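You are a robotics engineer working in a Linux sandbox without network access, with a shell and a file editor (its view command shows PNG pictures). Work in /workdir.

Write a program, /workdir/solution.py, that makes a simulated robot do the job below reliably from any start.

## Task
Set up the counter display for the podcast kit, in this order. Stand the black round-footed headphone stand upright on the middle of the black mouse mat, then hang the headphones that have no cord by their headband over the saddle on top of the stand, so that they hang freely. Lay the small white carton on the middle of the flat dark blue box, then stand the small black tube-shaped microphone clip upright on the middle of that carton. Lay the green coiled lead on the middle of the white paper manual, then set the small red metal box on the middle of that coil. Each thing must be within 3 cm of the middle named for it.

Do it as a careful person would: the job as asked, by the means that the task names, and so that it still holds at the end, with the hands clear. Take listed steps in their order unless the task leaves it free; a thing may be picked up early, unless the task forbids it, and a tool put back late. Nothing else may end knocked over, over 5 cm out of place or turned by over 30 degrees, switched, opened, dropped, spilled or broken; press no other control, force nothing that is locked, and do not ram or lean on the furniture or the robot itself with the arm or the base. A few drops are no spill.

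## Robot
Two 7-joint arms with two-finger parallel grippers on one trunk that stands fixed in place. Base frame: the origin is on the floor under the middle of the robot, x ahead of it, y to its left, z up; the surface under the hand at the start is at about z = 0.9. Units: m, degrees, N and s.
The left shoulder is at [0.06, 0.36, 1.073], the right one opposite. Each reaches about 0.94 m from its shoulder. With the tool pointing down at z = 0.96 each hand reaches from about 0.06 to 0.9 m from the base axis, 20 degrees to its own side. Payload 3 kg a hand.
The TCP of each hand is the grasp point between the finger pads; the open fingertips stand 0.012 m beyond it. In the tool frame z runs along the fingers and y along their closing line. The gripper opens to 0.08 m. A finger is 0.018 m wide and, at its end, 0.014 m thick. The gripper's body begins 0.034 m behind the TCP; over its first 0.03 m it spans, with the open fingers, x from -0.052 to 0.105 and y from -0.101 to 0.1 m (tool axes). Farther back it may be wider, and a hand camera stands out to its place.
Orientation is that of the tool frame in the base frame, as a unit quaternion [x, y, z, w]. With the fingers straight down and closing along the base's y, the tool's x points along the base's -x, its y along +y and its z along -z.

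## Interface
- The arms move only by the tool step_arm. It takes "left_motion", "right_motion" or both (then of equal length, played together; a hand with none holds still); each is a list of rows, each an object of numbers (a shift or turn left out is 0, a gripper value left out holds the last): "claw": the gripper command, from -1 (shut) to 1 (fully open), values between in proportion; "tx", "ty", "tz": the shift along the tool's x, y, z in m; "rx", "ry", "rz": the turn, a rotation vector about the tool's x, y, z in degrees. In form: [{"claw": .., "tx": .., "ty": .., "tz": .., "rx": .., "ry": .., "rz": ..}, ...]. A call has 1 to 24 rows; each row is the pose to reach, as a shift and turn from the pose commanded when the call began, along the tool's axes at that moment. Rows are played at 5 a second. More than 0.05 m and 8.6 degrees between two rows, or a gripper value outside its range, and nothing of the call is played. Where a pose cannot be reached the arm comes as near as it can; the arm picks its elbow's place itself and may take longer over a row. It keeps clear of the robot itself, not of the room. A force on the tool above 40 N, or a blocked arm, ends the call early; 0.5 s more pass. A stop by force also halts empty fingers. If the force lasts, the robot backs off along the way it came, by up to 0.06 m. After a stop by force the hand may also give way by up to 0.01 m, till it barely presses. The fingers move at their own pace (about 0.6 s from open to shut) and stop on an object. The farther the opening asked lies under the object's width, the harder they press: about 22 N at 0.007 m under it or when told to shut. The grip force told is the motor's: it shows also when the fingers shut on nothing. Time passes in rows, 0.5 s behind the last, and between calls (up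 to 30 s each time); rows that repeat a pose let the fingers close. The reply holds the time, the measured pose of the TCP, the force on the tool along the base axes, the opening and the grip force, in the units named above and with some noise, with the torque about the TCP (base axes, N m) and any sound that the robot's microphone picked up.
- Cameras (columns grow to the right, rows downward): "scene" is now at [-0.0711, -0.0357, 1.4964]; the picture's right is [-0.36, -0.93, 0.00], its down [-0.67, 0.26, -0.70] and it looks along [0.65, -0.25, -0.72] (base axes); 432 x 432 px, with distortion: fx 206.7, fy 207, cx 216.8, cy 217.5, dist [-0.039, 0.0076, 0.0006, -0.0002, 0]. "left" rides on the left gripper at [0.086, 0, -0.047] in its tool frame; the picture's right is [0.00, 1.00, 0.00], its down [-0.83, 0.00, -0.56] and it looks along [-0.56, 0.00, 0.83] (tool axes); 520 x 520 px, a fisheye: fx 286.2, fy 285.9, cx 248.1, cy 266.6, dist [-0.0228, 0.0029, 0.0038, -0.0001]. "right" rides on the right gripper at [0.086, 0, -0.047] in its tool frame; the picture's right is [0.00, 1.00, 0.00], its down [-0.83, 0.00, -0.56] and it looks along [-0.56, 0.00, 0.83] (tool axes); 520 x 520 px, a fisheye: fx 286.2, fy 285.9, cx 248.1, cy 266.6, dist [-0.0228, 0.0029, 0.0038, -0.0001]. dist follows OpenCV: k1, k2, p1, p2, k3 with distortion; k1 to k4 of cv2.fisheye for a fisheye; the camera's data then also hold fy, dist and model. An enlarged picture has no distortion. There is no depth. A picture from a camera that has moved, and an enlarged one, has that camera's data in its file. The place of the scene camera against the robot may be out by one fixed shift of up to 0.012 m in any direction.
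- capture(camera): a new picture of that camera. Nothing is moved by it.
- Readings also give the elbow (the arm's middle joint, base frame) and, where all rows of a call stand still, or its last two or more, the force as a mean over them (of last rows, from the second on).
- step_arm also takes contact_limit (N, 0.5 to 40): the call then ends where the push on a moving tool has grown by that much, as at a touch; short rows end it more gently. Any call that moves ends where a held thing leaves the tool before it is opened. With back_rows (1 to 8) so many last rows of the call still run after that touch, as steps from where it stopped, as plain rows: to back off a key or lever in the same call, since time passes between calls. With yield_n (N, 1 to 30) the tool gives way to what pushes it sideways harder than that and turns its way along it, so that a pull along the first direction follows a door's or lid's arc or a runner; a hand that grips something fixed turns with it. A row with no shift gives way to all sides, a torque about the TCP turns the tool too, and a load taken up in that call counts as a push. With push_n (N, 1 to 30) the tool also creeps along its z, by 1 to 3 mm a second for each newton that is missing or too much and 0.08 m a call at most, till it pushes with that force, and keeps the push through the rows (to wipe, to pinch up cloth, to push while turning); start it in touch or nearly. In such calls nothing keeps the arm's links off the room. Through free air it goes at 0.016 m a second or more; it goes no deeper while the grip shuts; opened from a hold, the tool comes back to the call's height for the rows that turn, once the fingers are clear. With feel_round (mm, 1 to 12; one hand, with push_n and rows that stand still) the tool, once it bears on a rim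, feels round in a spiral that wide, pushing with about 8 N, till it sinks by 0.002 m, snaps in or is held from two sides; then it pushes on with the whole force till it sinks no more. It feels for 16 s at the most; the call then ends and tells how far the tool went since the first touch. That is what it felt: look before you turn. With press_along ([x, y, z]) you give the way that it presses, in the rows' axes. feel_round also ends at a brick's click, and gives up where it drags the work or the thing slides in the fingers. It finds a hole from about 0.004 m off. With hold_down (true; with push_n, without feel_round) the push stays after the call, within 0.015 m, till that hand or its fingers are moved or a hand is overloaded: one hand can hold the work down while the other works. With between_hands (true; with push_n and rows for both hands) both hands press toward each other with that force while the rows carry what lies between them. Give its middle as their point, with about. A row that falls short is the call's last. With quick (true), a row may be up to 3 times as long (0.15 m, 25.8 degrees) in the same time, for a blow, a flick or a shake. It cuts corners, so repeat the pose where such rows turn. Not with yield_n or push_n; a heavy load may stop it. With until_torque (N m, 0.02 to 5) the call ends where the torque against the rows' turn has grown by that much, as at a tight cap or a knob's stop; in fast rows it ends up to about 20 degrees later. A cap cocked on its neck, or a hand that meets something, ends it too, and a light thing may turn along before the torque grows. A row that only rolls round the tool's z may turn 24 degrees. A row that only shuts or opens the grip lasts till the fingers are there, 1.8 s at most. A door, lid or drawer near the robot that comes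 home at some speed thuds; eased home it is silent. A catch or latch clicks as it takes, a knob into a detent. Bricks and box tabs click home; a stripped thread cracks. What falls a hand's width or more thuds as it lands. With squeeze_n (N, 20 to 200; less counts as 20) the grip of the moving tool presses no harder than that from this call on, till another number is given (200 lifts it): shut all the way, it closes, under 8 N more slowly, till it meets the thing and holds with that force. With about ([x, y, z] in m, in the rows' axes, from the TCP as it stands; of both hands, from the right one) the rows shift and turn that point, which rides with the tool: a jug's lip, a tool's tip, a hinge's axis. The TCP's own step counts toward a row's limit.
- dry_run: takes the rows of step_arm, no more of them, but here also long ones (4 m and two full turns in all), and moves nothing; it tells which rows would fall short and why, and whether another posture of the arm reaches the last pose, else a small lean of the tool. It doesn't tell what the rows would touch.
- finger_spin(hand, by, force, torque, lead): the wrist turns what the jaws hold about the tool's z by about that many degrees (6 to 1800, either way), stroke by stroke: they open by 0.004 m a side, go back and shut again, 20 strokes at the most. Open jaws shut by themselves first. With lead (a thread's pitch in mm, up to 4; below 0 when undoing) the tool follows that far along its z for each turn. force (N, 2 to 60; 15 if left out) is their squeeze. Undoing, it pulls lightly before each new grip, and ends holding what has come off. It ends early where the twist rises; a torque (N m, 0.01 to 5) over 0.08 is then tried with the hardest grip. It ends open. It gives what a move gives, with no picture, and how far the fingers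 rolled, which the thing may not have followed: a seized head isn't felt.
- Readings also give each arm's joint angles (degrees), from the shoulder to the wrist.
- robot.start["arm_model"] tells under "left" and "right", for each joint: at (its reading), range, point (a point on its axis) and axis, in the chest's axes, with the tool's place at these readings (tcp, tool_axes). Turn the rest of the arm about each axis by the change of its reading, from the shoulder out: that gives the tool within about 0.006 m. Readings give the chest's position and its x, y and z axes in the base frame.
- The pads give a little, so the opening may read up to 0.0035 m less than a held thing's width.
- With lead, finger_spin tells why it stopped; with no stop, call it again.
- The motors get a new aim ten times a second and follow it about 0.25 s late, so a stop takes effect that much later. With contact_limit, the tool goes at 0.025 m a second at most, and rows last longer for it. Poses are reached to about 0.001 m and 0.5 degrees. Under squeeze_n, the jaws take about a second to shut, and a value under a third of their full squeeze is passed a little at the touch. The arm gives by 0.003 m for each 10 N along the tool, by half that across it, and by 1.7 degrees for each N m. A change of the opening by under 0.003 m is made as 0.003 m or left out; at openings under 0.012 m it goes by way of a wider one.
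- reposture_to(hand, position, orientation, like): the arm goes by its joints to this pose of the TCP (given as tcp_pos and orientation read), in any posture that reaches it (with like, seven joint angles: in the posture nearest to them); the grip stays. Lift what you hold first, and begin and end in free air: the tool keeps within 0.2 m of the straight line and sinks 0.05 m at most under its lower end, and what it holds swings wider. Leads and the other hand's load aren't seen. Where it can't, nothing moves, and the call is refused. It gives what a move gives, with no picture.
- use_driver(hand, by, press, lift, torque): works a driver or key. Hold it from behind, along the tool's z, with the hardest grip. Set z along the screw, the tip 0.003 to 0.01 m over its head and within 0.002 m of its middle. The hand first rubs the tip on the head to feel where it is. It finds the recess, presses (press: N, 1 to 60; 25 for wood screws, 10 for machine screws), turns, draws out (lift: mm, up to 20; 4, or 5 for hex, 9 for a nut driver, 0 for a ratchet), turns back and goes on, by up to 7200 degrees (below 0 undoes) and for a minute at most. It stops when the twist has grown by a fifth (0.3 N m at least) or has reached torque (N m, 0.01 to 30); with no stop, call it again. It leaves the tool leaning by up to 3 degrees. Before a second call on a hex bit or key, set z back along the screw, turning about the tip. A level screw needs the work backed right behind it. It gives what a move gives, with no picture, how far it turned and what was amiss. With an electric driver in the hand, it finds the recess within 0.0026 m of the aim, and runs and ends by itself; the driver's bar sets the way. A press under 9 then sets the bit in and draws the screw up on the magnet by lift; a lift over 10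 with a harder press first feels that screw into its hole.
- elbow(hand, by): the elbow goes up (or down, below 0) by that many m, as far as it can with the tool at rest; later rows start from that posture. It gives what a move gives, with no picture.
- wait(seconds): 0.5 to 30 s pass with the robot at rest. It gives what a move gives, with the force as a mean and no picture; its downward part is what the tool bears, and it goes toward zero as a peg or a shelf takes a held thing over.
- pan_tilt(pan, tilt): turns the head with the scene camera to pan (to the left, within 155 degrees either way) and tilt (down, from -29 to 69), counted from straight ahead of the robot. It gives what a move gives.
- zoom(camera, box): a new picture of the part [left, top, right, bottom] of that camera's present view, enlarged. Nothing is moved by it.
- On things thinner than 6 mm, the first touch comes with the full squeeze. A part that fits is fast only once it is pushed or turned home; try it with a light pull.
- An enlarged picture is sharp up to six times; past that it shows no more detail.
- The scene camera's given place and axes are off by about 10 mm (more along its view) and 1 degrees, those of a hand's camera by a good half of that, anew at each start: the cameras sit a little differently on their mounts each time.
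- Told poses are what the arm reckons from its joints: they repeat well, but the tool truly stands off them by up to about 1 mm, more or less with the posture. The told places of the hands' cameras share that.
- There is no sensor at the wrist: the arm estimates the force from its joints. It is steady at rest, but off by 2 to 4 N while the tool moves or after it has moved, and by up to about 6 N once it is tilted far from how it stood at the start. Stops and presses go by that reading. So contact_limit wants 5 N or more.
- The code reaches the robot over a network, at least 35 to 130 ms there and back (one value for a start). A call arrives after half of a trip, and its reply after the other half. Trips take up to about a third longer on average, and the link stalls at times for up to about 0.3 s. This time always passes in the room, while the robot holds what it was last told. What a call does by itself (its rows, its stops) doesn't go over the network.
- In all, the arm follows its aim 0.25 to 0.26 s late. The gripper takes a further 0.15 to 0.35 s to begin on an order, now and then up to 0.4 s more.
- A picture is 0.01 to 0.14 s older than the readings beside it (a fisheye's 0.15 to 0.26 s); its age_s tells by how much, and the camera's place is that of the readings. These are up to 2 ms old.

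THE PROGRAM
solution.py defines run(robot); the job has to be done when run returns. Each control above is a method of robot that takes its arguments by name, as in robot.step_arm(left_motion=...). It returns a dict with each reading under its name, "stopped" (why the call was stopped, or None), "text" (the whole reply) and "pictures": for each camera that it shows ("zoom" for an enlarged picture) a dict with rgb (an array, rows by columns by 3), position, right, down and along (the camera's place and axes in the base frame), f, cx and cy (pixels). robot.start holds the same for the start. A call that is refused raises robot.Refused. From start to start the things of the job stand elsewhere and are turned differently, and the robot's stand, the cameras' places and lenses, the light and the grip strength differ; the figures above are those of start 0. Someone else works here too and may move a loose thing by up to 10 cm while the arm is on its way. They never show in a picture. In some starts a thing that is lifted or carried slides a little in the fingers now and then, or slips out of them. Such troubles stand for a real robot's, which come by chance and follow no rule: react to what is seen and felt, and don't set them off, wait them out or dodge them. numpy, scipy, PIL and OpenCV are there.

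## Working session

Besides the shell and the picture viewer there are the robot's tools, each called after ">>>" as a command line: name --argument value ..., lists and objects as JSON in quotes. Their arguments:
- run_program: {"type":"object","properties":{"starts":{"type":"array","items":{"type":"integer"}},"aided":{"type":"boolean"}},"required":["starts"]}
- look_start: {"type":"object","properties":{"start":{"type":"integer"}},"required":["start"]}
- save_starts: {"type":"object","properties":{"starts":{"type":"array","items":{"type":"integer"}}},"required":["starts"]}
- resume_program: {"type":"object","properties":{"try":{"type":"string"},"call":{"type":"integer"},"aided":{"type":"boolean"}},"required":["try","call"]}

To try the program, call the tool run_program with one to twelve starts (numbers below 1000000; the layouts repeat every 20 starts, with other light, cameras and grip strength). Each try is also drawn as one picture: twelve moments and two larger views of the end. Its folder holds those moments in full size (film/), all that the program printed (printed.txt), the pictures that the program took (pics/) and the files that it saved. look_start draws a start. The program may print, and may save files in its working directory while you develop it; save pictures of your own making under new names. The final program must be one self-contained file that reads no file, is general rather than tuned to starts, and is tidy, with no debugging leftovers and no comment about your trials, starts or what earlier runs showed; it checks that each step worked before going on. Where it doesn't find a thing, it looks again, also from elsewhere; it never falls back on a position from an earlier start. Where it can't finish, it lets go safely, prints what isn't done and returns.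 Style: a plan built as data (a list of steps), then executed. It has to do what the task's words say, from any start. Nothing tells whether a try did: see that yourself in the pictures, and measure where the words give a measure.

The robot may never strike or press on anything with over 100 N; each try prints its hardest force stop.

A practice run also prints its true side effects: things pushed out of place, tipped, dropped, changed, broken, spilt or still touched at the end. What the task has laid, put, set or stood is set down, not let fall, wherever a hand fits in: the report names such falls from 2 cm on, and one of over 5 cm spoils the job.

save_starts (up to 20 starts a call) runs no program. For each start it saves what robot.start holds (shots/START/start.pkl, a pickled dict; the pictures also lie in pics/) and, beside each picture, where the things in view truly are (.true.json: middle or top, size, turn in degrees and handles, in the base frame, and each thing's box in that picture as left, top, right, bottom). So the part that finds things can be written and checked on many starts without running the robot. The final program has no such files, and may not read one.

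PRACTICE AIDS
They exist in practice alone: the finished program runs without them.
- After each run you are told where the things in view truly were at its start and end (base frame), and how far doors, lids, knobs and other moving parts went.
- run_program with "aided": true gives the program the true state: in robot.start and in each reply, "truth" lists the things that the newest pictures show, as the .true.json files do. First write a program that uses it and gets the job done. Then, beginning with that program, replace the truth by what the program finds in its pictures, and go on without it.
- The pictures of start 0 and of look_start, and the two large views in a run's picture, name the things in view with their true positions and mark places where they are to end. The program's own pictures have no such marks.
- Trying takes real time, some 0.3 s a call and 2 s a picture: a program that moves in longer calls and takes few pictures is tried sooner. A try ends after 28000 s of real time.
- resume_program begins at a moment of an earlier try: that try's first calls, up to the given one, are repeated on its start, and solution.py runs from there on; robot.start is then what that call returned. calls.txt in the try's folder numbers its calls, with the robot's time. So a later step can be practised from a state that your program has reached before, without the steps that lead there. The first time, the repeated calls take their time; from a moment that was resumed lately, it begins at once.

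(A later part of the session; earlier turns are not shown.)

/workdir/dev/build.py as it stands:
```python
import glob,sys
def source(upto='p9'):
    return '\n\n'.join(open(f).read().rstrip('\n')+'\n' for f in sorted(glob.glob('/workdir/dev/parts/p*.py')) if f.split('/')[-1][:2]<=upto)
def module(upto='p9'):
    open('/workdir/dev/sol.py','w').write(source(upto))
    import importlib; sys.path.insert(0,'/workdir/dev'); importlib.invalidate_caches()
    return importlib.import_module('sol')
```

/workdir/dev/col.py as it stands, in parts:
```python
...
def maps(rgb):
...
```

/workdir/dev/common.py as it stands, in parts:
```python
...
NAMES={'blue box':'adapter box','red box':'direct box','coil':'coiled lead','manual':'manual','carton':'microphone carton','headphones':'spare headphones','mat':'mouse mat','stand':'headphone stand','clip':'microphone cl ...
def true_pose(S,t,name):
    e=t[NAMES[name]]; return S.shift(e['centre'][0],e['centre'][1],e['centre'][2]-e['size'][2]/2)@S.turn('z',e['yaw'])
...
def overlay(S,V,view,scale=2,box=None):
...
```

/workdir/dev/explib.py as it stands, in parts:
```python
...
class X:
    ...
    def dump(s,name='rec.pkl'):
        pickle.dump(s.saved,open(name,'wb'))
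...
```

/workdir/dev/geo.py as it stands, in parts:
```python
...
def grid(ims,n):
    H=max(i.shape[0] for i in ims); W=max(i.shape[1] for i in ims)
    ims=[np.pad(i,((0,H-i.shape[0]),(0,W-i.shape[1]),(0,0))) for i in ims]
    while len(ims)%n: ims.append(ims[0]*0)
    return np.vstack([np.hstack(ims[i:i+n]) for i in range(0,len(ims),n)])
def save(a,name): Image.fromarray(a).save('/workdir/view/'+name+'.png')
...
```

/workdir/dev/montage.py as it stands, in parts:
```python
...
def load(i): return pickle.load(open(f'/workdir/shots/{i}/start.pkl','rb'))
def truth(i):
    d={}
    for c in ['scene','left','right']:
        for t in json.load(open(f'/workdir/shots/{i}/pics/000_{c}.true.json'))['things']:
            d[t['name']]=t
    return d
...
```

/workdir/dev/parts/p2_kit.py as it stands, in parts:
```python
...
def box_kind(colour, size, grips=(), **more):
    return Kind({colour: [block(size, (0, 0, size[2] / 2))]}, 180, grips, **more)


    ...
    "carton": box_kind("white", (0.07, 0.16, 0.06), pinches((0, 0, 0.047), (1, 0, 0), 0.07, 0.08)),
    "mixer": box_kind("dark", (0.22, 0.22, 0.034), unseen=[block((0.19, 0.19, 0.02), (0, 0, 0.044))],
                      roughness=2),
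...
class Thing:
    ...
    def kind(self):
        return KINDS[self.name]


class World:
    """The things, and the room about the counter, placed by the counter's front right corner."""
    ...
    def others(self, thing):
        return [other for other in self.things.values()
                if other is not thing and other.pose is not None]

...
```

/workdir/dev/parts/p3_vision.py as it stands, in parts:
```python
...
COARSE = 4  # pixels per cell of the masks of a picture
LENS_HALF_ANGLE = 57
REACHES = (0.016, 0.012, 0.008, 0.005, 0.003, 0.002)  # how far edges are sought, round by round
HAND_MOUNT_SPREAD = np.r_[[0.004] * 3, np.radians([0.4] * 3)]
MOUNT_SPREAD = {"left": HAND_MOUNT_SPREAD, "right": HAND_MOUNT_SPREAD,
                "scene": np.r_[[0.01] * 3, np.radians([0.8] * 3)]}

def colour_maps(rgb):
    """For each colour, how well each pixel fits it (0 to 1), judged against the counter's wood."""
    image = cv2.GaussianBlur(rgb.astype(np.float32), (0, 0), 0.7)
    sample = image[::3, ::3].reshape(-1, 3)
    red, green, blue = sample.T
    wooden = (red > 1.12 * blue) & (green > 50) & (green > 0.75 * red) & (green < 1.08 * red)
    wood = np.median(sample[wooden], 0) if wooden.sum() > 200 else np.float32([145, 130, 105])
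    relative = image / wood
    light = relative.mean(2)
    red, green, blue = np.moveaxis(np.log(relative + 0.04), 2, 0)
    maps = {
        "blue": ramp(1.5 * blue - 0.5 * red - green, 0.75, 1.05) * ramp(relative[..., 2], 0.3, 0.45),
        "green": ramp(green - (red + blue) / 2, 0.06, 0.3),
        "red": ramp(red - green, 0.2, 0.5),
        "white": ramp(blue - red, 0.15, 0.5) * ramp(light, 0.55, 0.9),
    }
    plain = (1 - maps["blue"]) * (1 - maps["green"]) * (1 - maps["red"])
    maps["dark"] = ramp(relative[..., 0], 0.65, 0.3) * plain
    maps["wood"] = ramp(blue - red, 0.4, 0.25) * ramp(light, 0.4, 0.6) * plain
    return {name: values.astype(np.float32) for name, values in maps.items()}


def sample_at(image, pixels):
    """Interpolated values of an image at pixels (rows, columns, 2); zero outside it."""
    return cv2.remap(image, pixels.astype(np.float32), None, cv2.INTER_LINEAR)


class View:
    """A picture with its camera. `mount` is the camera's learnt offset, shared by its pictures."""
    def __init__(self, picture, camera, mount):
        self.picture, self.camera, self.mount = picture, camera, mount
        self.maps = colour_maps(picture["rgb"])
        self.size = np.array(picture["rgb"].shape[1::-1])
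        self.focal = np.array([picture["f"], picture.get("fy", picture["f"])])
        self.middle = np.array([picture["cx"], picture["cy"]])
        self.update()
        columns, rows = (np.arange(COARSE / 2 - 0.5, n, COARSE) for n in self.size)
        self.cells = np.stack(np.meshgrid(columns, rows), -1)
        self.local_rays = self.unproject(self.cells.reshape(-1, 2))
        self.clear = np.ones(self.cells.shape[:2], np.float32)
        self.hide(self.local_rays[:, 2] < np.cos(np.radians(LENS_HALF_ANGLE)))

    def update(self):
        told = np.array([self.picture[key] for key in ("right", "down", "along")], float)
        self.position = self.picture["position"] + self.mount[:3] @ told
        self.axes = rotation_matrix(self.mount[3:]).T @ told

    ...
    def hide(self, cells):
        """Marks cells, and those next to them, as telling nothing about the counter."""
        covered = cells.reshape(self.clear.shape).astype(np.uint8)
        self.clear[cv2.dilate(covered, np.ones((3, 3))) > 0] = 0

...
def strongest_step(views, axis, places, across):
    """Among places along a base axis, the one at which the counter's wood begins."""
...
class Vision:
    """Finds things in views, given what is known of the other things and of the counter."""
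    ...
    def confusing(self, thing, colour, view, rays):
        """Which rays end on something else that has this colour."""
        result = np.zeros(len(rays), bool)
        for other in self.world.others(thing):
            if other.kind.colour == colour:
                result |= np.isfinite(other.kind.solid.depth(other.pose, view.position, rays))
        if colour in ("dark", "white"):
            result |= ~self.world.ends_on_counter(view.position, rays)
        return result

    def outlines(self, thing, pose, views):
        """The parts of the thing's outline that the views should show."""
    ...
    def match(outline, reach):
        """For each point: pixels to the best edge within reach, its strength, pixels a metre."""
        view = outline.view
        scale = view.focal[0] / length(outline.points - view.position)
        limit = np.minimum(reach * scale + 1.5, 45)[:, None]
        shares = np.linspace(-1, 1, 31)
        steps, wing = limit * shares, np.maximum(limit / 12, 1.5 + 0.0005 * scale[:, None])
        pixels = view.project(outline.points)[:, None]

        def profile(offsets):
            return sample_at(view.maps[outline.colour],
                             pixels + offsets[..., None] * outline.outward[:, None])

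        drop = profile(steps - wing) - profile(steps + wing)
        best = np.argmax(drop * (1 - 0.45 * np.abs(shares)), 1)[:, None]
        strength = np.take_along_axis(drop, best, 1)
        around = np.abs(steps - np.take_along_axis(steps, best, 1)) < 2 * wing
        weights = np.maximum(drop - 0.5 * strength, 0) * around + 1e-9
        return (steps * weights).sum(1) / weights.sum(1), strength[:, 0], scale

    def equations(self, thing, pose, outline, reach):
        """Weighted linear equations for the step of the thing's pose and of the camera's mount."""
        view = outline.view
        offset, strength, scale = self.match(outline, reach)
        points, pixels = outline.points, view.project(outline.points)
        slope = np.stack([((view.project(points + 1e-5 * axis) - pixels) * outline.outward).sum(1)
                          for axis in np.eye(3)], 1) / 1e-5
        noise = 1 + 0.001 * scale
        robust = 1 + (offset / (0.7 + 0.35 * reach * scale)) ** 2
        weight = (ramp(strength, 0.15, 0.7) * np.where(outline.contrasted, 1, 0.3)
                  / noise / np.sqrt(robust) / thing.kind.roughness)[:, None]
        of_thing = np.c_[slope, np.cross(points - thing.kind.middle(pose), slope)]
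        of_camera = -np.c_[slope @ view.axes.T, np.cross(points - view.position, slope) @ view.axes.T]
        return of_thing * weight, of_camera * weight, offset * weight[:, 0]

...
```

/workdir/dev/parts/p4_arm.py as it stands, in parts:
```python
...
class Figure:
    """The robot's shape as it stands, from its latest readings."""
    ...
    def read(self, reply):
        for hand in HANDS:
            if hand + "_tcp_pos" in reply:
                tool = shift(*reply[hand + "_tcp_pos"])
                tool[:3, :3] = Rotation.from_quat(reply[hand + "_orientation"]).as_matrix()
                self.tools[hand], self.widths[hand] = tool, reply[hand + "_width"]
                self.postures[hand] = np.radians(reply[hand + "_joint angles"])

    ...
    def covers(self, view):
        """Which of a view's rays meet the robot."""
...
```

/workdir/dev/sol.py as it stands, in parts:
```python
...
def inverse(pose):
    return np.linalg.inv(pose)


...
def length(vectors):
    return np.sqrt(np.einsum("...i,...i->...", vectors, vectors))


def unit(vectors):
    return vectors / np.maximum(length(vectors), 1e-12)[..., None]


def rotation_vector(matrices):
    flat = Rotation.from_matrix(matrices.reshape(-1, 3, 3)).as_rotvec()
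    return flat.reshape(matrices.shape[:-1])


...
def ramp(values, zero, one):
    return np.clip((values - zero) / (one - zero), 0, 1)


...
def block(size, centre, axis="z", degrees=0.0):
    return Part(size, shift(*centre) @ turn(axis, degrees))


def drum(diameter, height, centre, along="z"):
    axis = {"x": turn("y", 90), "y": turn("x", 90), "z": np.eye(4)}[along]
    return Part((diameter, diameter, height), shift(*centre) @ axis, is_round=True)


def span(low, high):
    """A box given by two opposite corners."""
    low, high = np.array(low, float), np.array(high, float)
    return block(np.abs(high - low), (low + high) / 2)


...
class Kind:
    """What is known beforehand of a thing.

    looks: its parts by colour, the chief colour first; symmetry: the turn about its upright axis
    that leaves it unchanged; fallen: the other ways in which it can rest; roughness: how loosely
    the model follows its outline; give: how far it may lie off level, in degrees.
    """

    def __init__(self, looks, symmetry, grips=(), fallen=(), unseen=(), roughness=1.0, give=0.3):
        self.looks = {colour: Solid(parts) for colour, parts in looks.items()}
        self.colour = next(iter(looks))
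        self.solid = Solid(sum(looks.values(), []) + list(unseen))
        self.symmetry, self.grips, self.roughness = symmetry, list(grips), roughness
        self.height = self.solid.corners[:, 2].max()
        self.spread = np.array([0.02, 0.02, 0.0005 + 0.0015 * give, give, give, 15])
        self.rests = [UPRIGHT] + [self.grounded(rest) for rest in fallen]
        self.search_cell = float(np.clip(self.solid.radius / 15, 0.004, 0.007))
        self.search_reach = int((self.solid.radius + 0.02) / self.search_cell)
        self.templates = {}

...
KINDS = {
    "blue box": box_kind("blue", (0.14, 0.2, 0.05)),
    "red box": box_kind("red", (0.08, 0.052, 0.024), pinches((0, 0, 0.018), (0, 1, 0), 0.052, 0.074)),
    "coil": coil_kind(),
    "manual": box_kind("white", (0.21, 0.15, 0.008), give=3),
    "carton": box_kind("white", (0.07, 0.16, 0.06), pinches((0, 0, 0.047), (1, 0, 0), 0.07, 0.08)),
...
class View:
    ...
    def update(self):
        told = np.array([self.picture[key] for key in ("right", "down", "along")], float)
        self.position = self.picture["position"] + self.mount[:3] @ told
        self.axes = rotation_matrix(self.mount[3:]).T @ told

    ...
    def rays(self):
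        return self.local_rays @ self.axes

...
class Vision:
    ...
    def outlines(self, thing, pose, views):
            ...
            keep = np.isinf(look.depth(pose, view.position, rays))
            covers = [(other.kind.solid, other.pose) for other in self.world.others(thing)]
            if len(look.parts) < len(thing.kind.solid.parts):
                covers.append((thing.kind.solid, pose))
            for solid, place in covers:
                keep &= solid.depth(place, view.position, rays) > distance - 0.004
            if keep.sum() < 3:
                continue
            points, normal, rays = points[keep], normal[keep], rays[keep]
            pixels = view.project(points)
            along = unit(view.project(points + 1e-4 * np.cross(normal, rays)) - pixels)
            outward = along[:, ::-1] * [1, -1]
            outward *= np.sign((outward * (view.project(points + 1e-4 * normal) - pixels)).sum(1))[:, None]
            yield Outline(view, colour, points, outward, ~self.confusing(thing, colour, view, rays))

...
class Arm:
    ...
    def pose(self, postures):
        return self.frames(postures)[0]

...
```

```bash
cd /workdir; python - <<'E'
p='dev/parts/p3_vision.py'
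s=open(p).read()
s=s.replace('''    maps["dark"] = ramp(relative[..., 0], 0.65, 0.3) * plain
''','''    maps["slate"] = ramp(relative[..., 0], 0.65, 0.3)
    maps["dark"] = maps["slate"] * plain
''')
s=s.replace('''LENS_HALF_ANGLE = 57
''','''LENS_HALF_ANGLE = 57
MISTAKEN_FOR = {"dark": ("slate",), "blue": ("slate",), "slate": ("dark", "blue", "green")}
''')
s=s.replace('if other.kind.colour == colour:','if other.kind.colour in (colour, *MISTAKEN_FOR.get(colour, ())):').replace('if colour in ("dark", "white"):','if colour in ("dark", "slate", "white"):')
s=s.replace('''def colour_maps(rgb):''','''def colour_maps(image):''').replace('''    image = cv2.GaussianBlur(rgb.astype(np.float32), (0, 0), 0.7)
''','')
s=s.replace('''        self.maps = colour_maps(picture["rgb"])
''','''        self.image = cv2.GaussianBlur(picture["rgb"].astype(np.float32), (0, 0), 0.7)
        self.maps = colour_maps(self.image)
''')
a=s.index('        def profile(offsets):'); b=s.index('    def equations(')
s=s[:a]+'''        def change(image):
            inner, outer = (sample_at(image, pixels + offsets[..., None] * outline.outward[:, None])
                            for offsets in (steps - wing, steps + wing))
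            return inner - outer

        drop = change(view.maps[outline.colour])
        best = np.argmax(drop * (1 - 0.45 * np.abs(shares)), 1)[:, None]
        around = np.abs(steps - np.take_along_axis(steps, best, 1)) < 2 * wing
        contrast = length(change(view.image)) * around
        weights = np.maximum(contrast - 0.6 * contrast.max(1, keepdims=True), 0) + 1e-9
        return (steps * weights).sum(1) / weights.sum(1), np.take_along_axis(drop, best, 1)[:, 0], scale

'''+s[b:]
s=s.replace('limit = np.minimum(reach * scale + 1.5, 45)','limit = np.minimum(reach * scale + 2, 45)')
open(p,'w').write(s)
p='dev/parts/p2_kit.py'
s=open(p).read()
s=s.replace('"mixer": box_kind("dark"','"mixer": box_kind("slate"')
open(p,'w').write(s)
E
cat > dev/t_bias.py <<'E'
# things at their true poses; fit only the mounts; report mean edge offsets per thing
from common import *
S=build.module('p4')
res={}
for i in range(0,20):
    s=load(i); t=truth(i); F=S.Figure(s)
    views=[]
    for c in ('left','right','scene'):
        v=S.View(s['pictures'][c],c,np.zeros(6)); v.hide(F.covers(v)); views.append(v)
    front,f1=S.strongest_step(views[:2],0,np.arange(0.05,0.45,0.002),np.arange(-0.8,0.6,0.01))
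    W=S.World(front,-1.2); V=S.Vision(W)
    for n in NAMES: W.things[n].pose=true_pose(S,t,n)
    for v in views:
        for reach in (0.025,0.02,0.015,0.01,0.005,0.003,0.003):
            A=[np.diag(1/S.MOUNT_SPREAD[v.camera])/3];b=[-A[0]@v.mount]
            for th in W.others(None):
                if th.name=='manual': continue
                for o in V.outlines(th,th.pose,[v]):
                    _,c,val=V.equations(th,th.pose,o,reach); A.append(c); b.append(val)
            v.mount+=np.linalg.lstsq(np.vstack(A),np.hstack(b),rcond=None)[0]; v.update()
        for th in W.others(None):
            for o in V.outlines(th,th.pose,[v]):
                off,st,sc=V.match(o,0.003); g=(st>0.3)&o.contrasted
                if g.sum()>5: res.setdefault((th.name,o.colour,v.camera=='scene'),[]).append((np.median(off[g]),np.median(off[g]/sc[g])*1000,np.std(off[g])))
    R=[S.rotation_vector(v.axes[None])*0 for v in views]
    print(i,*[np.r_[v.mount[:3]*1000,np.degrees(v.mount[3:])].round(1) for v in views],front)
for k in sorted(res): print(k,len(res[k]),np.mean(res[k],0).round(2),np.std(res[k],0).round(2))
E
cd dev; python t_bias.py
```

```text
0 [ 2.  -1.3  6.7  0.1  0.1 -0.2] [  2.6   3.  -10.1  -0.3   0.   -0.5] [11.   5.2 -5.8  0.  -0.  -0.3] 0.2680000000000002
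1 [ 2.7 -0.6 -4.8  0.1  0.  -0.5] [ 0.9  4.5 -9.   0.1 -0.2 -0.4] [-2.9  6.9 14.1  0.5 -0.6 -0. ] 0.2720000000000002
2 [ 5.2  1.5 -7.3 -0.3  0.2 -0.5] [ 6.7  4.5 -4.6  0.3 -0.3 -0.3] [-6.   4.8 17.   1.6 -1.1  0.8] 0.22200000000000014
3 [-1.1 -6.2  1.7 -0.4  0.5 -0.8] [-4.  -2.9  1.  -1.1 -0.5 -0.5] [ 1.   1.9 -0.1 -1.1 -0.5  0.7] 0.3120000000000002
4 [ 6.2 -0.7 -4.4 -0.3  0.5 -0.6] [  3.2   2.7 -10.4  -0.5   0.4   0.6] [13.7 12.9 -8.8 -0.7  0.1 -0.4] 0.1720000000000001
5 [-1.   2.3  4.9 -0.6 -0.1  0.1] [-0.3  0.6 -6.1 -0.1  0.2 -0.5] [  1.    4.  -31.3  -0.1   0.4   0.1] 0.21000000000000013
6 [ 2.5  2.4 -3.1  0.6 -0.1 -0.3] [-4.2 11.   6.2  0.5 -0.4  0.2] [-10.6  -6.    7.1   0.8   1.   -0.3] 0.2720000000000002
7 [-1.9  6.5  8.5 -0.9  0.3 -0.2] [-0.7  1.3 -4.9  0.3  0.7 -0.2] [-12.5  -0.8   5.   -0.6   1.   -0.9] 0.22400000000000014
8 [-2.9  0.1 -2.1  0.5  0.   0.3] [ 5.1  7.1  8.  -0.1 -0.  -0.6] [ 5.1 13.3 -2.5  0.3 -0.4 -0.3] 0.32200000000000023
9 [-0.3  8.7 -7.6  0.   0.2  0.8] [  4.2   2.  -11.6  -0.5  -0.2   0.1] [ 1.   6.6  1.4  0.6  0.2 -0. ] 0.22000000000000014
10 [-4.1 -7.1 -2.4  0.2 -0.6 -0.1] [-1.4  0.8  4.1  0.1 -0.3  0.1] [ 6.2  2.6 -4.   0.1 -0.4 -0.7] 0.32200000000000023
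11 [-1.3  2.1  3.9  0.5  0.2  0.2] [-2.3  0.8 10.6 -0.  -0.3  0. ] [ -1.8 -12.9  -2.6   0.6   0.3  -0.4] 0.2660000000000002
12 [ 2.2 -0.5 -9.8  0.6  0.1 -0.3] [ 3.5  4.5 -6.1  0.1 -0.1  0.4] [-4.7  2.7  4.7  0.1  0.4  1.1] 0.2780000000000002
13 [-8.3  0.1 -2.7 -0.8 -0.   0.1] [-2.9 -0.7 -8.2 -0.1 -0.1  0.3] [ -3.2  10.9 -12.4   1.1  -0.2   0.3] 0.21200000000000013
14 [-0.2  5.3 -8.9  0.3 -0.1  0.1] [-3.3 -2.1 12.1  0.2 -0.1 -0.7] [ 2.2  5.2 10.6  0.2 -0.5  0.1] 0.2680000000000002
15 [ 2.6  1.6 -3.7 -0.3 -0.5 -0.1] [ 0.3  7.8  2.2 -0.   0.8 -0.3] [11.1 -0.7  1.  -0.4 -0.5  0.2] 0.2660000000000002
16 [ -2.2   7.7 -17.7   0.4  -0.4  -0.2] [ -1.5   1.2 -11.3   0.2   0.4  -0.2] [-3.9 -7.5 -7.8 -0.4 -0.4 -1.1] 0.2760000000000002
17 [  7.6  -0.2 -10.   -0.4   0.1   0. ] [-5.6  5.  -3.6  0.8 -0.  -0. ] [ 1.9 -0.1 26.9 -0.4  0.2 -0.9] 0.32200000000000023
18 [ 2.8 -0.1 -7.2  0.9  0.2  0.4] [-3.3  4.1 -8.   0.2 -1.   0.5] [ 7.5  7.9 -8.2  0.8  1.2  0.5] 0.2780000000000002
19 [-0.8  5.9  5.9  0.2  0.1 -0.3] [ 4.9  6.2 -5.7  0.3  0.6 -0.8] [ 7.   6.4  2.3 -1.5  0.3  0.2] 0.2640000000000002
('blue box', 'blue', False) 40 [-0.61 -1.54  0.5 ] [0.16 0.41 0.17]
('blue box', 'blue', True) 20 [-0.35 -1.67  0.33] [0.09 0.46 0.14]
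('carton', 'white', False) 40 [-0.51 -1.28  0.74] [0.15 0.32 0.12]
('carton', 'white', True) 20 [-0.44 -2.02  0.69] [0.22 1.14 0.13]
('clip', 'dark', False) 32 [-0.6  -1.45  0.79] [0.2  0.53 0.15]
('clip', 'dark', True) 20 [-0.37 -1.46  0.74] [0.13 0.55 0.13]
('coil', 'dark', False) 39 [0.35 0.99 1.17] [0.34 0.88 0.22]
('coil', 'dark', True) 20 [0.18 1.   1.1 ] [0.2  1.13 0.14]
('coil', 'green', False) 39 [-0.7  -1.95  1.03] [0.21 0.42 0.12]
('coil', 'green', True) 20 [-0.2  -1.06  0.9 ] [0.09 0.55 0.07]
('coil', 'white', False) 34 [-0.29 -0.72  1.05] [0.72 1.84 0.38]
('coil', 'white', True) 12 [0.34 1.73 0.62] [0.32 1.55 0.29]
('headphones', 'dark', False) 40 [-1.04 -1.84  1.34] [0.39 0.7  0.23]
('headphones', 'dark', True) 20 [-0.42 -1.5   0.91] [0.16 0.54 0.12]
('manual', 'white', False) 40 [-0.67 -1.88  1.09] [0.78 2.19 0.33]
('manual', 'white', True) 20 [-0.43 -2.05  0.84] [0.39 1.77 0.13]
('mat', 'dark', False) 40 [-0.35 -0.75  0.3 ] [0.08 0.18 0.06]
('mat', 'dark', True) 20 [-0.22 -0.81  0.19] [0.06 0.25 0.03]
('red box', 'red', False) 40 [-0.54 -1.33  0.45] [0.16 0.35 0.14]
('red box', 'red', True) 20 [-0.19 -0.94  0.3 ] [0.13 0.59 0.14]
('stand', 'dark', False) 40 [-0.31 -0.68  0.57] [0.12 0.32 0.18]
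('stand', 'dark', True) 20 [-0.19 -0.66  0.48] [0.06 0.23 0.13]
```

```bash
cd /workdir; grep -n "shoot\|def run\|for " runs/003_start0/solution.py | tail -30; cat > dev/t_close.py <<'E'
from common import *
S=build.module('p4')
s=load(0); t=truth(0); F=S.Figure(s)
d=dict(pickle.load(open('/workdir/runs/003_start0/rec.pkl','rb')))
mounts={c:np.zeros(6) for c in ('left','right','scene')}
views={}
for c in mounts:
    v=S.View(s['pictures'][c],c,mounts[c]); v.hide(F.covers(v)); views[c]=v
for k,p in d.items():
    if k=='scene': continue
    c='left' if k[:2] in ('st','sa','cl') else 'right'
    v=S.View(p,c,mounts[c]); views[k]=v
    # tool pose from the camera
    R=np.array([p['right'],p['down'],p['along']]); p0=s['pictures'][c]; R0=np.array([p0['right'],p0['down'],p0['along']])
    if 'full' in k:
        v.clear=views[c].clear*1
W=S.World(0.268,-1.06); V=S.Vision(W)
for n in NAMES: W.things[n].pose=true_pose(S,t,n)
for c in ('left','right'):
    vs=[v for v in views.values() if v.camera==c]
    for reach in (0.02,0.015,0.01,0.005,0.003,0.003,0.002):
        A=[np.diag(1/S.MOUNT_SPREAD[c])/3];b=[-A[0]@mounts[c]]
        for th in W.others(None):
            if th.name=='manual': continue
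            for o in V.outlines(th,th.pose,[v for v in vs if v.picture.get('model')]):
                _,cc,val=V.equations(th,th.pose,o,reach); A.append(cc); b.append(val)
        mounts[c]+=np.linalg.lstsq(np.vstack(A),np.hstack(b),rcond=None)[0]
        for v in vs: v.update()
    print(c,np.r_[mounts[c][:3]*1000,np.degrees(mounts[c][3:])].round(1))
for k,v in views.items():
    line=''
    for th in W.others(None):
        for o in V.outlines(th,th.pose,[v]):
            off,st,sc=V.match(o,0.003); g=(st>0.3)&o.contrasted
            if g.sum()>15: line+=' %s/%s %.1fpx %.1fmm'%(th.name[:4],o.colour[0],np.median(off[g]),np.median(off[g]/sc[g])*1000)
    print(k,line)
save(grid([overlay(S,V,views[k],1) for k in sys.argv[1:]],3),'a')
E
cd dev; python t_close.py stand1_full hp1_full hp2_full coil1_full coil2_full stand2_full
```

```text
23:        for i in range(1,n+1):
38:        s.saved.append((tag,{k:v for k,v in r.items()}))
41:def T(r): return {t['name']:t for t in r['truth']}
62:def shoot(x,h,tag,target,rad,full=False):
64:    for k in ('right','down','along'): base[k]=R@R0.T@base[k]
71:def run(robot):
75:        p,R=lookpose(t,d,az,el); x.move(h,p,R); shoot(x,h,tag,t,rad,full)
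92:    for pan,tilt in [(-80,30),(0,15)]:
left [ 0.7 -3.5  5.8 -0.2  0.2 -0.3]
right [ 0.4  3.2 -9.2 -0.1  0.2 -0.4]
left  blue/b -1.0px -2.5mm red /r -0.5px -1.3mm coil/g -0.6px -1.8mm coil/d 0.5px 1.5mm manu/w -1.9px -5.2mm cart/w -0.7px -1.5mm head/d -0.7px -1.4mm mat/d -0.4px -0.6mm stan/d -0.3px -0.5mm clip/d -0.7px -1.2mm
right  blue/b -0.7px -1.8mm red /r -0.2px -0.5mm coil/g -0.7px -2.1mm coil/d 0.4px 1.2mm coil/w -0.5px -1.4mm manu/w -0.8px -2.2mm cart/w -1.1px -2.9mm head/d -1.5px -2.6mm mat/d -0.5px -1.1mm stan/d -0.2px -0.6mm clip/d -0.6px -1.7mm
scene  blue/b -0.1px -0.8mm red /r 0.8px 4.2mm coil/g -0.2px -0.9mm coil/d 0.8px 4.6mm coil/w -0.7px -4.1mm manu/w -1.5px -8.4mm cart/w -0.6px -2.5mm head/d -1.4px -5.4mm mat/d 0.1px 0.4mm stan/d -1.6px -6.3mm clip/d -1.2px -4.2mm
stand1  cart/w -1.9px -1.6mm stan/d 0.2px 0.1mm
stand1_full  blue/b -0.6px -1.7mm red /r -0.6px -1.7mm coil/g -0.2px -0.6mm coil/d 0.2px 0.5mm cart/w -0.5px -1.0mm mat/d -0.6px -1.1mm stan/d -0.5px -0.7mm clip/d -0.6px -0.6mm
stand2  blue/b -0.1px -0.1mm coil/g 0.9px 1.6mm coil/d 1.3px 2.2mm manu/w 1.2px 2.4mm cart/w -1.0px -1.0mm head/d 1.3px 1.7mm mat/d 0.4px 0.5mm stan/d 0.2px 0.2mm
stand2_full  blue/b -0.5px -1.5mm coil/g -0.4px -1.4mm coil/d 0.8px 3.0mm manu/w 0.1px 0.2mm cart/w -0.5px -1.1mm head/d -0.2px -0.5mm mat/d -0.3px -0.8mm stan/d -0.4px -0.6mm clip/d -1.2px -1.6mm
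saddle1  blue/b 3.3px 3.9mm red /r -1.4px -1.6mm coil/g 0.8px 1.1mm coil/d 2.4px 3.2mm manu/w 2.6px 3.6mm cart/w 0.5px 0.3mm head/d 0.6px 0.7mm mat/d 2.0px 1.5mm stan/d -1.2px -0.5mm
saddle2  cart/w -1.4px -1.0mm mat/d -1.6px -1.2mm stan/d 0.8px 0.5mm
saddle3  cart/w -2.9px -2.1mm stan/d -1.0px -0.6mm
clip1  clip/d -1.3px -0.3mm
clip2  mat/d -1.9px -0.8mm clip/d -1.3px -0.3mm
hp1  blue/b -1.8px -2.0mm red /r 0.0px 0.0mm coil/g -0.8px -1.0mm coil/d 3.0px 3.3mm manu/w -1.1px -0.9mm cart/w -1.0px -1.1mm head/d -4.1px -2.4mm mat/d 1.0px 0.9mm
hp1_full  blue/b -0.8px -2.0mm red /r -0.4px -0.8mm coil/g -0.8px -2.0mm coil/d 0.0px 0.1mm manu/w -0.7px -1.4mm cart/w -1.1px -2.6mm head/d -2.0px -2.6mm mat/d -0.2px -0.4mm stan/d -0.4px -1.0mm clip/d -0.8px -2.0mm
hp2  cart/w -3.0px -3.6mm head/d -1.0px -0.7mm mat/d 0.3px 0.3mm stan/d -0.5px -0.6mm clip/d -0.6px -0.9mm
hp2_full  blue/b -0.7px -1.5mm red /r -1.3px -1.8mm coil/g -0.9px -1.5mm manu/w 0.5px 0.6mm cart/w -0.3px -0.7mm head/d -0.6px -0.7mm mat/d 0.1px 0.3mm stan/d -0.4px -1.1mm clip/d -0.8px -2.4mm
hp3  head/d -2.1px -1.1mm mat/d -4.1px -3.0mm
hp4  blue/b -1.0px -1.2mm cart/w -0.1px -0.2mm head/d -2.9px -1.5mm mat/d 2.3px 2.3mm stan/d -1.8px -2.2mm
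coil1  coil/g -5.3px -1.9mm coil/d 4.6px 1.6mm
coil1_full  blue/b -0.4px -0.6mm red /r -0.6px -0.6mm coil/g -2.0px -2.1mm coil/d 0.8px 0.8mm coil/w -1.6px -1.6mm manu/w -0.9px -1.0mm cart/w -0.2px -0.3mm
coil2  coil/g -6.8px -2.3mm coil/d -0.0px -0.0mm
coil2_full  blue/b -1.0px -1.4mm red /r -0.7px -0.6mm coil/g -2.0px -2.1mm coil/d 0.4px 0.4mm manu/w 0.9px 0.8mm
red  red /r -5.2px -1.3mm
```

```bash
cd /workdir/dev; python t_close.py stand2 hp1 hp2 coil1 hp4 red >/dev/null
```

```text
(no output)
```

View /workdir/view/a.png

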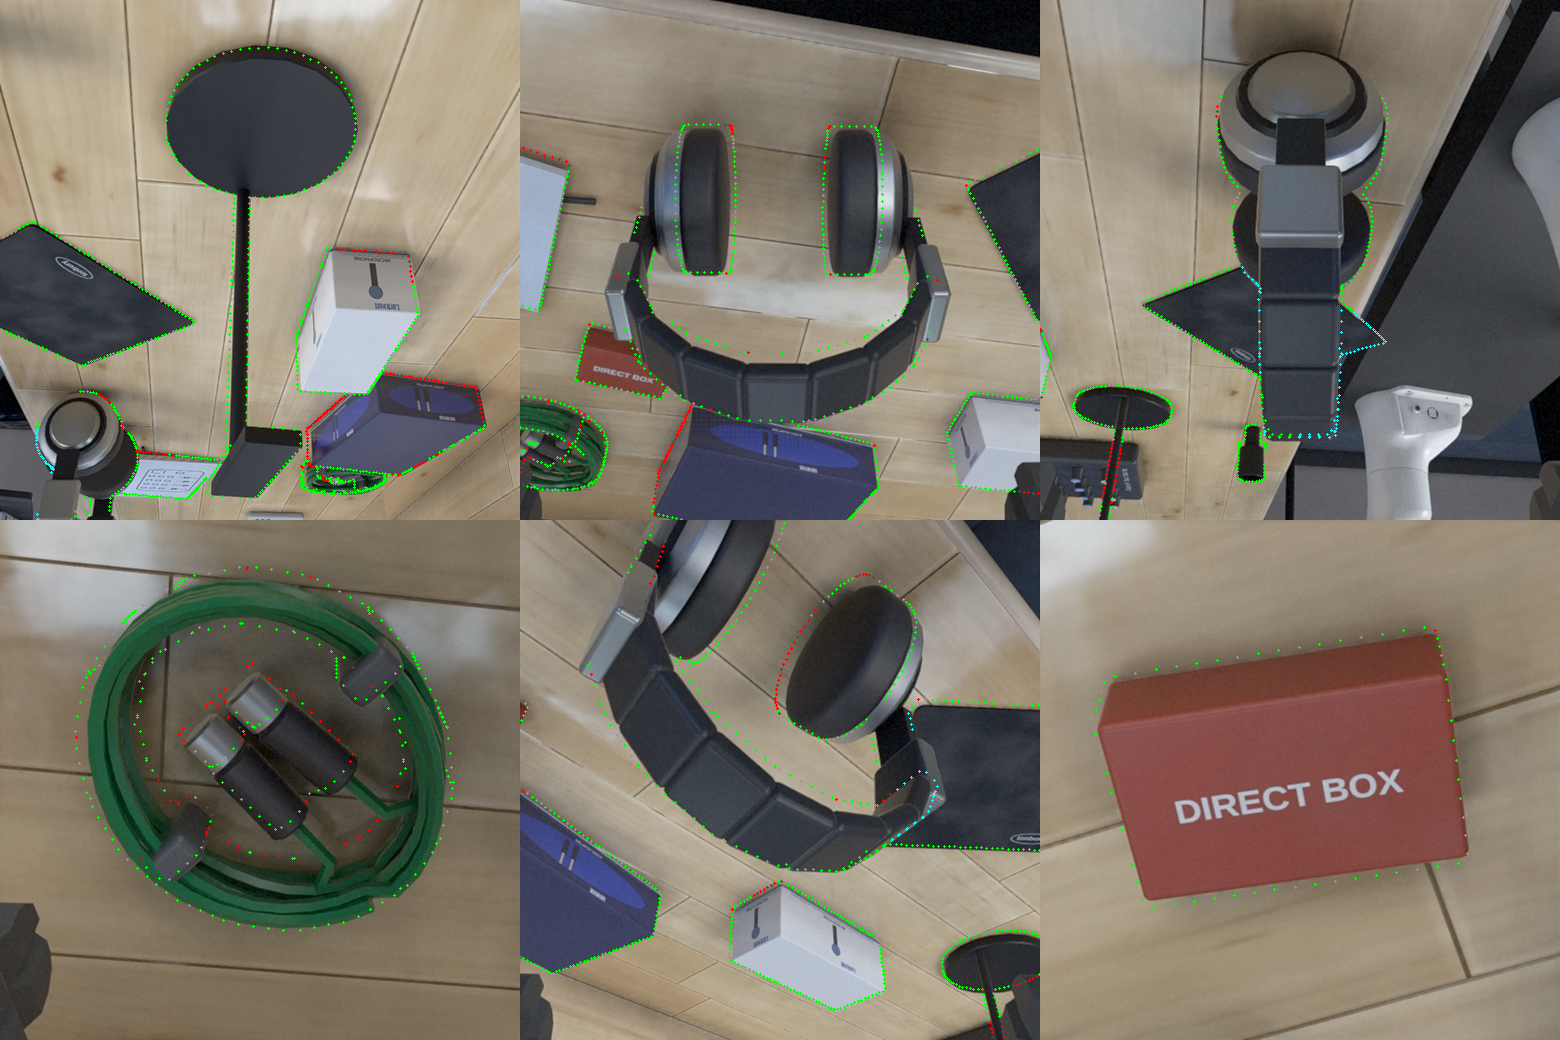

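```bash
cd /workdir; python - <<'E'
p='dev/parts/p2_kit.py'
s=open(p).read()
s=s.replace('''    the model follows its outline; give: how far it may lie off level, in degrees.
''','''    the model follows its outline; bevel: how far inside the model's its outline lies; give: how
    far it may lie off level, in degrees.
''')
s=s.replace('unseen=(), roughness=1.0, give=0.3):','unseen=(), roughness=1.0, bevel=0.0005,\n                 give=0.3):')
s=s.replace('self.symmetry, self.grips, self.roughness = symmetry, list(grips), roughness','self.symmetry, self.grips, self.roughness, self.bevel = symmetry, list(grips), roughness, bevel')
open(p,'w').write(s)
p='dev/parts/p3_vision.py'
s=open(p).read()
s=s.replace('''            points, normal, rays = points[keep], normal[keep], rays[keep]
''','''            points, normal, rays = (points - normal * thing.kind.bevel)[keep], normal[keep], rays[keep]
''')
open(p,'w').write(s)
E
cat > dev/t_shape.py <<'E'
from common import *
S=build.module('p4')
from sol import *
from scipy.spatial.transform import Rotation as Rot
def stand(p):
    return Kind({"dark":[drum(p['fd'],p['fh'],(0,0,p['fh']/2)),drum(p['pd'],0.206,(0,p['py'],0.111)),span((-p['bx'],p['y0'],p['z0']),(p['bx'],p['y1'],p['z1']))]},360,bevel=0.0003)
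def hp(p):
    u=np.array([(0.014,p['z0']),(0.042,p['z1']),(0.063,p['z2']),(p['x3'],0.142)]); t=p['t']; w=p['w']
    dark,silver=[block((0.031,w,t),(0,0,p['z0']+t/2))],[]
    for side in (-1,1):
        for a,b in zip(u,u[1:]):
            way=unit(b-a); x,z=(a+b)/2+t/2*np.array([-way[1],way[0]]); sl=np.degrees(np.arctan2(-way[1],way[0]))
            dark.append(block((length(b-a)+0.003,w,t),(side*x,0,z),'y',side*sl))
        dark+=[drum(p['cd'],p['c1']-p['c0'],(side*(p['c0']+p['c1'])/2,0,0.048),'x'),block((0.007,0.024,0.04),(side*0.08,0,0.092))]
        silver+=[drum(0.092,0.074-p['c1'],(side*(0.074+p['c1'])/2,0,0.048),'x'),drum(0.062,0.011,(side*0.0795,0,0.048),'x'),block((0.011,0.04,0.04),(side*0.083,0,0.13))]
    return Kind({'dark':dark},180,unseen=silver,bevel=0.001)
def clip(p): return Kind({'dark':[drum(p['sd'],p['sh'],(0,0,p['sh']/2)),drum(p['td'],p['h']-p['sh'],(0,0,(p['h']+p['sh'])/2))]},1,bevel=0.0005)
def coil(p):
    radii=np.array([p['rx'],p['ry']]); an=np.radians(np.arange(0,361,20)+10); ring=np.c_[np.cos(an),np.sin(an)]*radii+[p['ox'],p['oy']]; green=[]
    for a,b in zip(ring,ring[1:]):
        way=b-a; green.append(block((length(way)+0.002,p['w'],p['z1']-p['z0']),(*(a+b)/2,(p['z0']+p['z1'])/2),'z',np.degrees(np.arctan2(way[1],way[0]))))
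    dark,silver,cords=[],[],[]
    for side in (-1,1):
        dark+=[block((p['tl'],p['tw'],0.03),(side*p['tx'],0,0.015)),drum(p['pd'],p['p1']-p['p0'],(side*p['px'],(p['p0']+p['p1'])/2,p['pz']),'y')]
        silver.append(drum(0.017,p['p2']-p['p1'],(side*p['px'],(p['p2']+p['p1'])/2,p['pz']),'y'))
    return Kind({'green':green,'dark':dark,'white':silver},360,bevel=0.001)
def box(c,size): return lambda p: box_kind(c,size,bevel=p['b'])
FIT={'stand':(stand,dict(fd=.124,fh=.009,pd=.011,py=.056,bx=.013,y0=-.022,y1=.065,z0=.213,z1=.221)),
'headphones':(hp,dict(z0=.199,z1=.188,z2=.169,x3=.076,t=.009,w=.036,cd=.094,c0=.034,c1=.057)),
'clip':(clip,dict(sd=.022,sh=.025,td=.037,h=.07)),
'coil':(coil,dict(rx=.054,ry=.061,ox=0,oy=0,w=.013,z0=.002,z1=.027,tl=.018,tw=.012,tx=.048,pd=.019,p0=-.022,p1=.011,p2=.027,px=.011,pz=.014)),
'blue box':(box('blue',(.14,.2,.05)),dict(b=.0015)),'red box':(box('red',(.08,.052,.024)),dict(b=.0013)),'carton':(box('white',(.07,.16,.06)),dict(b=.0013)),'mat':(box('dark',(.197,.165,.003)),dict(b=.0007))}
for n,(f,p) in FIT.items(): KINDS[n]=f(p)
groups=[]
def tool_of(p,s,c):
    p0=s['pictures'][c]; C=lambda p:np.block([[np.array([p['right'],p['down'],p['along']]).T,np.array(p['position'])[:,None]],[np.zeros((1,3)),np.ones((1,1))]])
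    return C(p)@inverse(C(p0))@Figure(s).tools[c]
for i in range(12):
    s=load(i); t=truth(i); F=Figure(s); W=World({0:.268,1:.272,2:.222,3:.312,4:.172,5:.21,6:.272,7:.224,8:.322,9:.22,10:.322,11:.266}[i],-1.2); V=Vision(W)
    for n in NAMES: W.things[n].pose=true_pose(S,t,n)
    for c in ('left','right'):
        m=np.zeros(6); v=View(s['pictures'][c],c,m); v.hide(F.covers(v)); vs=[v]
        if i==0:
            d=dict(pickle.load(open('/workdir/runs/003_start0/rec.pkl','rb')))
            for k,p in d.items():
                if k!='scene' and c==('left' if k[:2] in ('st','sa','cl') else 'right'):
                    v=View(p,c,m); vs.append(v)
                    if 'full' in k: v.clear=vs[0].clear*1
        groups.append((V,c,m,vs,s))
def fit_mounts(reaches):
    for V,c,m,vs,s in groups:
        for reach in reaches:
            A=[np.diag(1/MOUNT_SPREAD[c])/4];b=[-A[0]@m]
            for th in V.world.others(None):
                if th.name=='manual': continue
                for o in V.outlines(th,th.pose,[v for v in vs if v.picture.get('model')]):
                    _,cc,val=V.equations(th,th.pose,o,reach); A.append(cc); b.append(val)
            m+=np.linalg.lstsq(np.vstack(A),np.hstack(b),rcond=None)[0]
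            for v in vs: v.update()
def cost(n):
    tot=cnt=0
    for V,c,m,vs,s in groups:
        th=V.world.things[n]
        for o in V.outlines(th,th.pose,[v for v in vs if length(v.position-th.pose[:3,3])<(0.75 if v.picture.get('model') else 0.45)]):
            off,st,sc=V.match(o,0.004); g=o.contrasted; w=sc[g]**0.5
            e=np.where(st[g]>0.2,off[g]/sc[g]*1000,3); tot+=(w*np.log1p((e/1.0)**2)).sum(); cnt+=w.sum()
    return tot/cnt
fit_mounts((0.02,0.015,0.01,0.005,0.003,0.003))
for step in (0.0015,0.001,0.0005):
    for n,(f,p) in FIT.items():
        best=cost(n); b0=best
        for k in p:
            st=step/3 if k=='b' else step
            for sg in (1,-1):
                moved_=False
                for _ in range(4):
                    p[k]+=sg*st; KINDS[n]=f(p); cst=cost(n)
                    if cst<best-0.001: best=cst; moved_=True
                    else: p[k]-=sg*st; break
                if moved_: break
        KINDS[n]=f(p); print(n,'%.3f>%.3f'%(b0,best),{k:round(v,4) for k,v in p.items()},flush=True)
    fit_mounts((0.004,0.003))
print(np.mean([g[2] for g in groups],0),np.std([g[2] for g in groups],0))
pickle.dump([(g[1],g[2]) for g in groups],open('/workdir/dev/mounts12.pkl','wb'))
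E
cd dev; time python t_shape.py
```

```text
stand 0.562>0.453 {'fd': 0.124, 'fh': 0.009, 'pd': 0.0095, 'py': 0.056, 'bx': 0.013, 'y0': -0.022, 'y1': 0.0635, 'z0': 0.2145, 'z1': 0.221}
headphones 1.189>0.885 {'z0': 0.199, 'z1': 0.1865, 'z2': 0.1645, 'x3': 0.073, 't': 0.009, 'w': 0.036, 'cd': 0.0955, 'c0': 0.0355, 'c1': 0.0585}
clip 0.938>0.778 {'sd': 0.0235, 'sh': 0.031, 'td': 0.037, 'h': 0.07}
coil 1.423>1.242 {'rx': 0.054, 'ry': 0.0625, 'ox': 0.0, 'oy': 0.0, 'w': 0.0115, 'z0': 0.0035, 'z1': 0.027, 'tl': 0.0225, 'tw': 0.012, 'tx': 0.048, 'pd': 0.022, 'p0': -0.0235, 'p1': 0.008, 'p2': 0.0225, 'px': 0.011, 'pz': 0.014}
blue box 0.913>0.866 {'b': 0.002}
red box 0.673>0.673 {'b': 0.0013}
carton 0.891>0.884 {'b': 0.0018}
mat 0.337>0.337 {'b': 0.0007}
stand 0.451>0.443 {'fd': 0.124, 'fh': 0.009, 'pd': 0.0095, 'py': 0.056, 'bx': 0.013, 'y0': -0.022, 'y1': 0.0625, 'z0': 0.2135, 'z1': 0.221}
headphones 0.864>0.860 {'z0': 0.199, 'z1': 0.1865, 'z2': 0.1655, 'x3': 0.072, 't': 0.009, 'w': 0.036, 'cd': 0.0955, 'c0': 0.0355, 'c1': 0.0585}
clip 0.760>0.722 {'sd': 0.0225, 'sh': 0.031, 'td': 0.036, 'h': 0.071}
coil 1.236>1.205 {'rx': 0.054, 'ry': 0.0625, 'ox': 0.0, 'oy': 0.0, 'w': 0.0125, 'z0': 0.0045, 'z1': 0.027, 'tl': 0.0215, 'tw': 0.012, 'tx': 0.049, 'pd': 0.022, 'p0': -0.0235, 'p1': 0.01, 'p2': 0.0225, 'px': 0.011, 'pz': 0.015}
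blue box 0.862>0.862 {'b': 0.002}
red box 0.682>0.682 {'b': 0.0013}
carton 0.861>0.861 {'b': 0.0018}
mat 0.320>0.282 {'b': 0.001}
stand 0.439>0.437 {'fd': 0.124, 'fh': 0.009, 'pd': 0.0095, 'py': 0.056, 'bx': 0.013, 'y0': -0.0225, 'y1': 0.0625, 'z0': 0.2135, 'z1': 0.221}
headphones 0.867>0.851 {'z0': 0.199, 'z1': 0.1865, 'z2': 0.1655, 'x3': 0.0715, 't': 0.009, 'w': 0.0365, 'cd': 0.095, 'c0': 0.036, 'c1': 0.058}
clip 0.741>0.715 {'sd': 0.0225, 'sh': 0.03, 'td': 0.036, 'h': 0.0705}
coil 1.206>1.196 {'rx': 0.054, 'ry': 0.0625, 'ox': 0.0, 'oy': 0.0, 'w': 0.0125, 'z0': 0.0045, 'z1': 0.027, 'tl': 0.0215, 'tw': 0.0125, 'tx': 0.049, 'pd': 0.022, 'p0': -0.0235, 'p1': 0.01, 'p2': 0.0225, 'px': 0.01, 'pz': 0.016}
blue box 0.860>0.858 {'b': 0.0018}
red box 0.678>0.678 {'b': 0.0013}
carton 0.854>0.853 {'b': 0.0016}
mat 0.286>0.286 {'b': 0.001}
[ 0.0009  0.0011  0.0004 -0.0011 -0.0002 -0.0024] [0.0033 0.0037 0.0064 0.0075 0.0056 0.0071]
real	0m30.846s
user	0m33.092s
sys	0m0.667s
```

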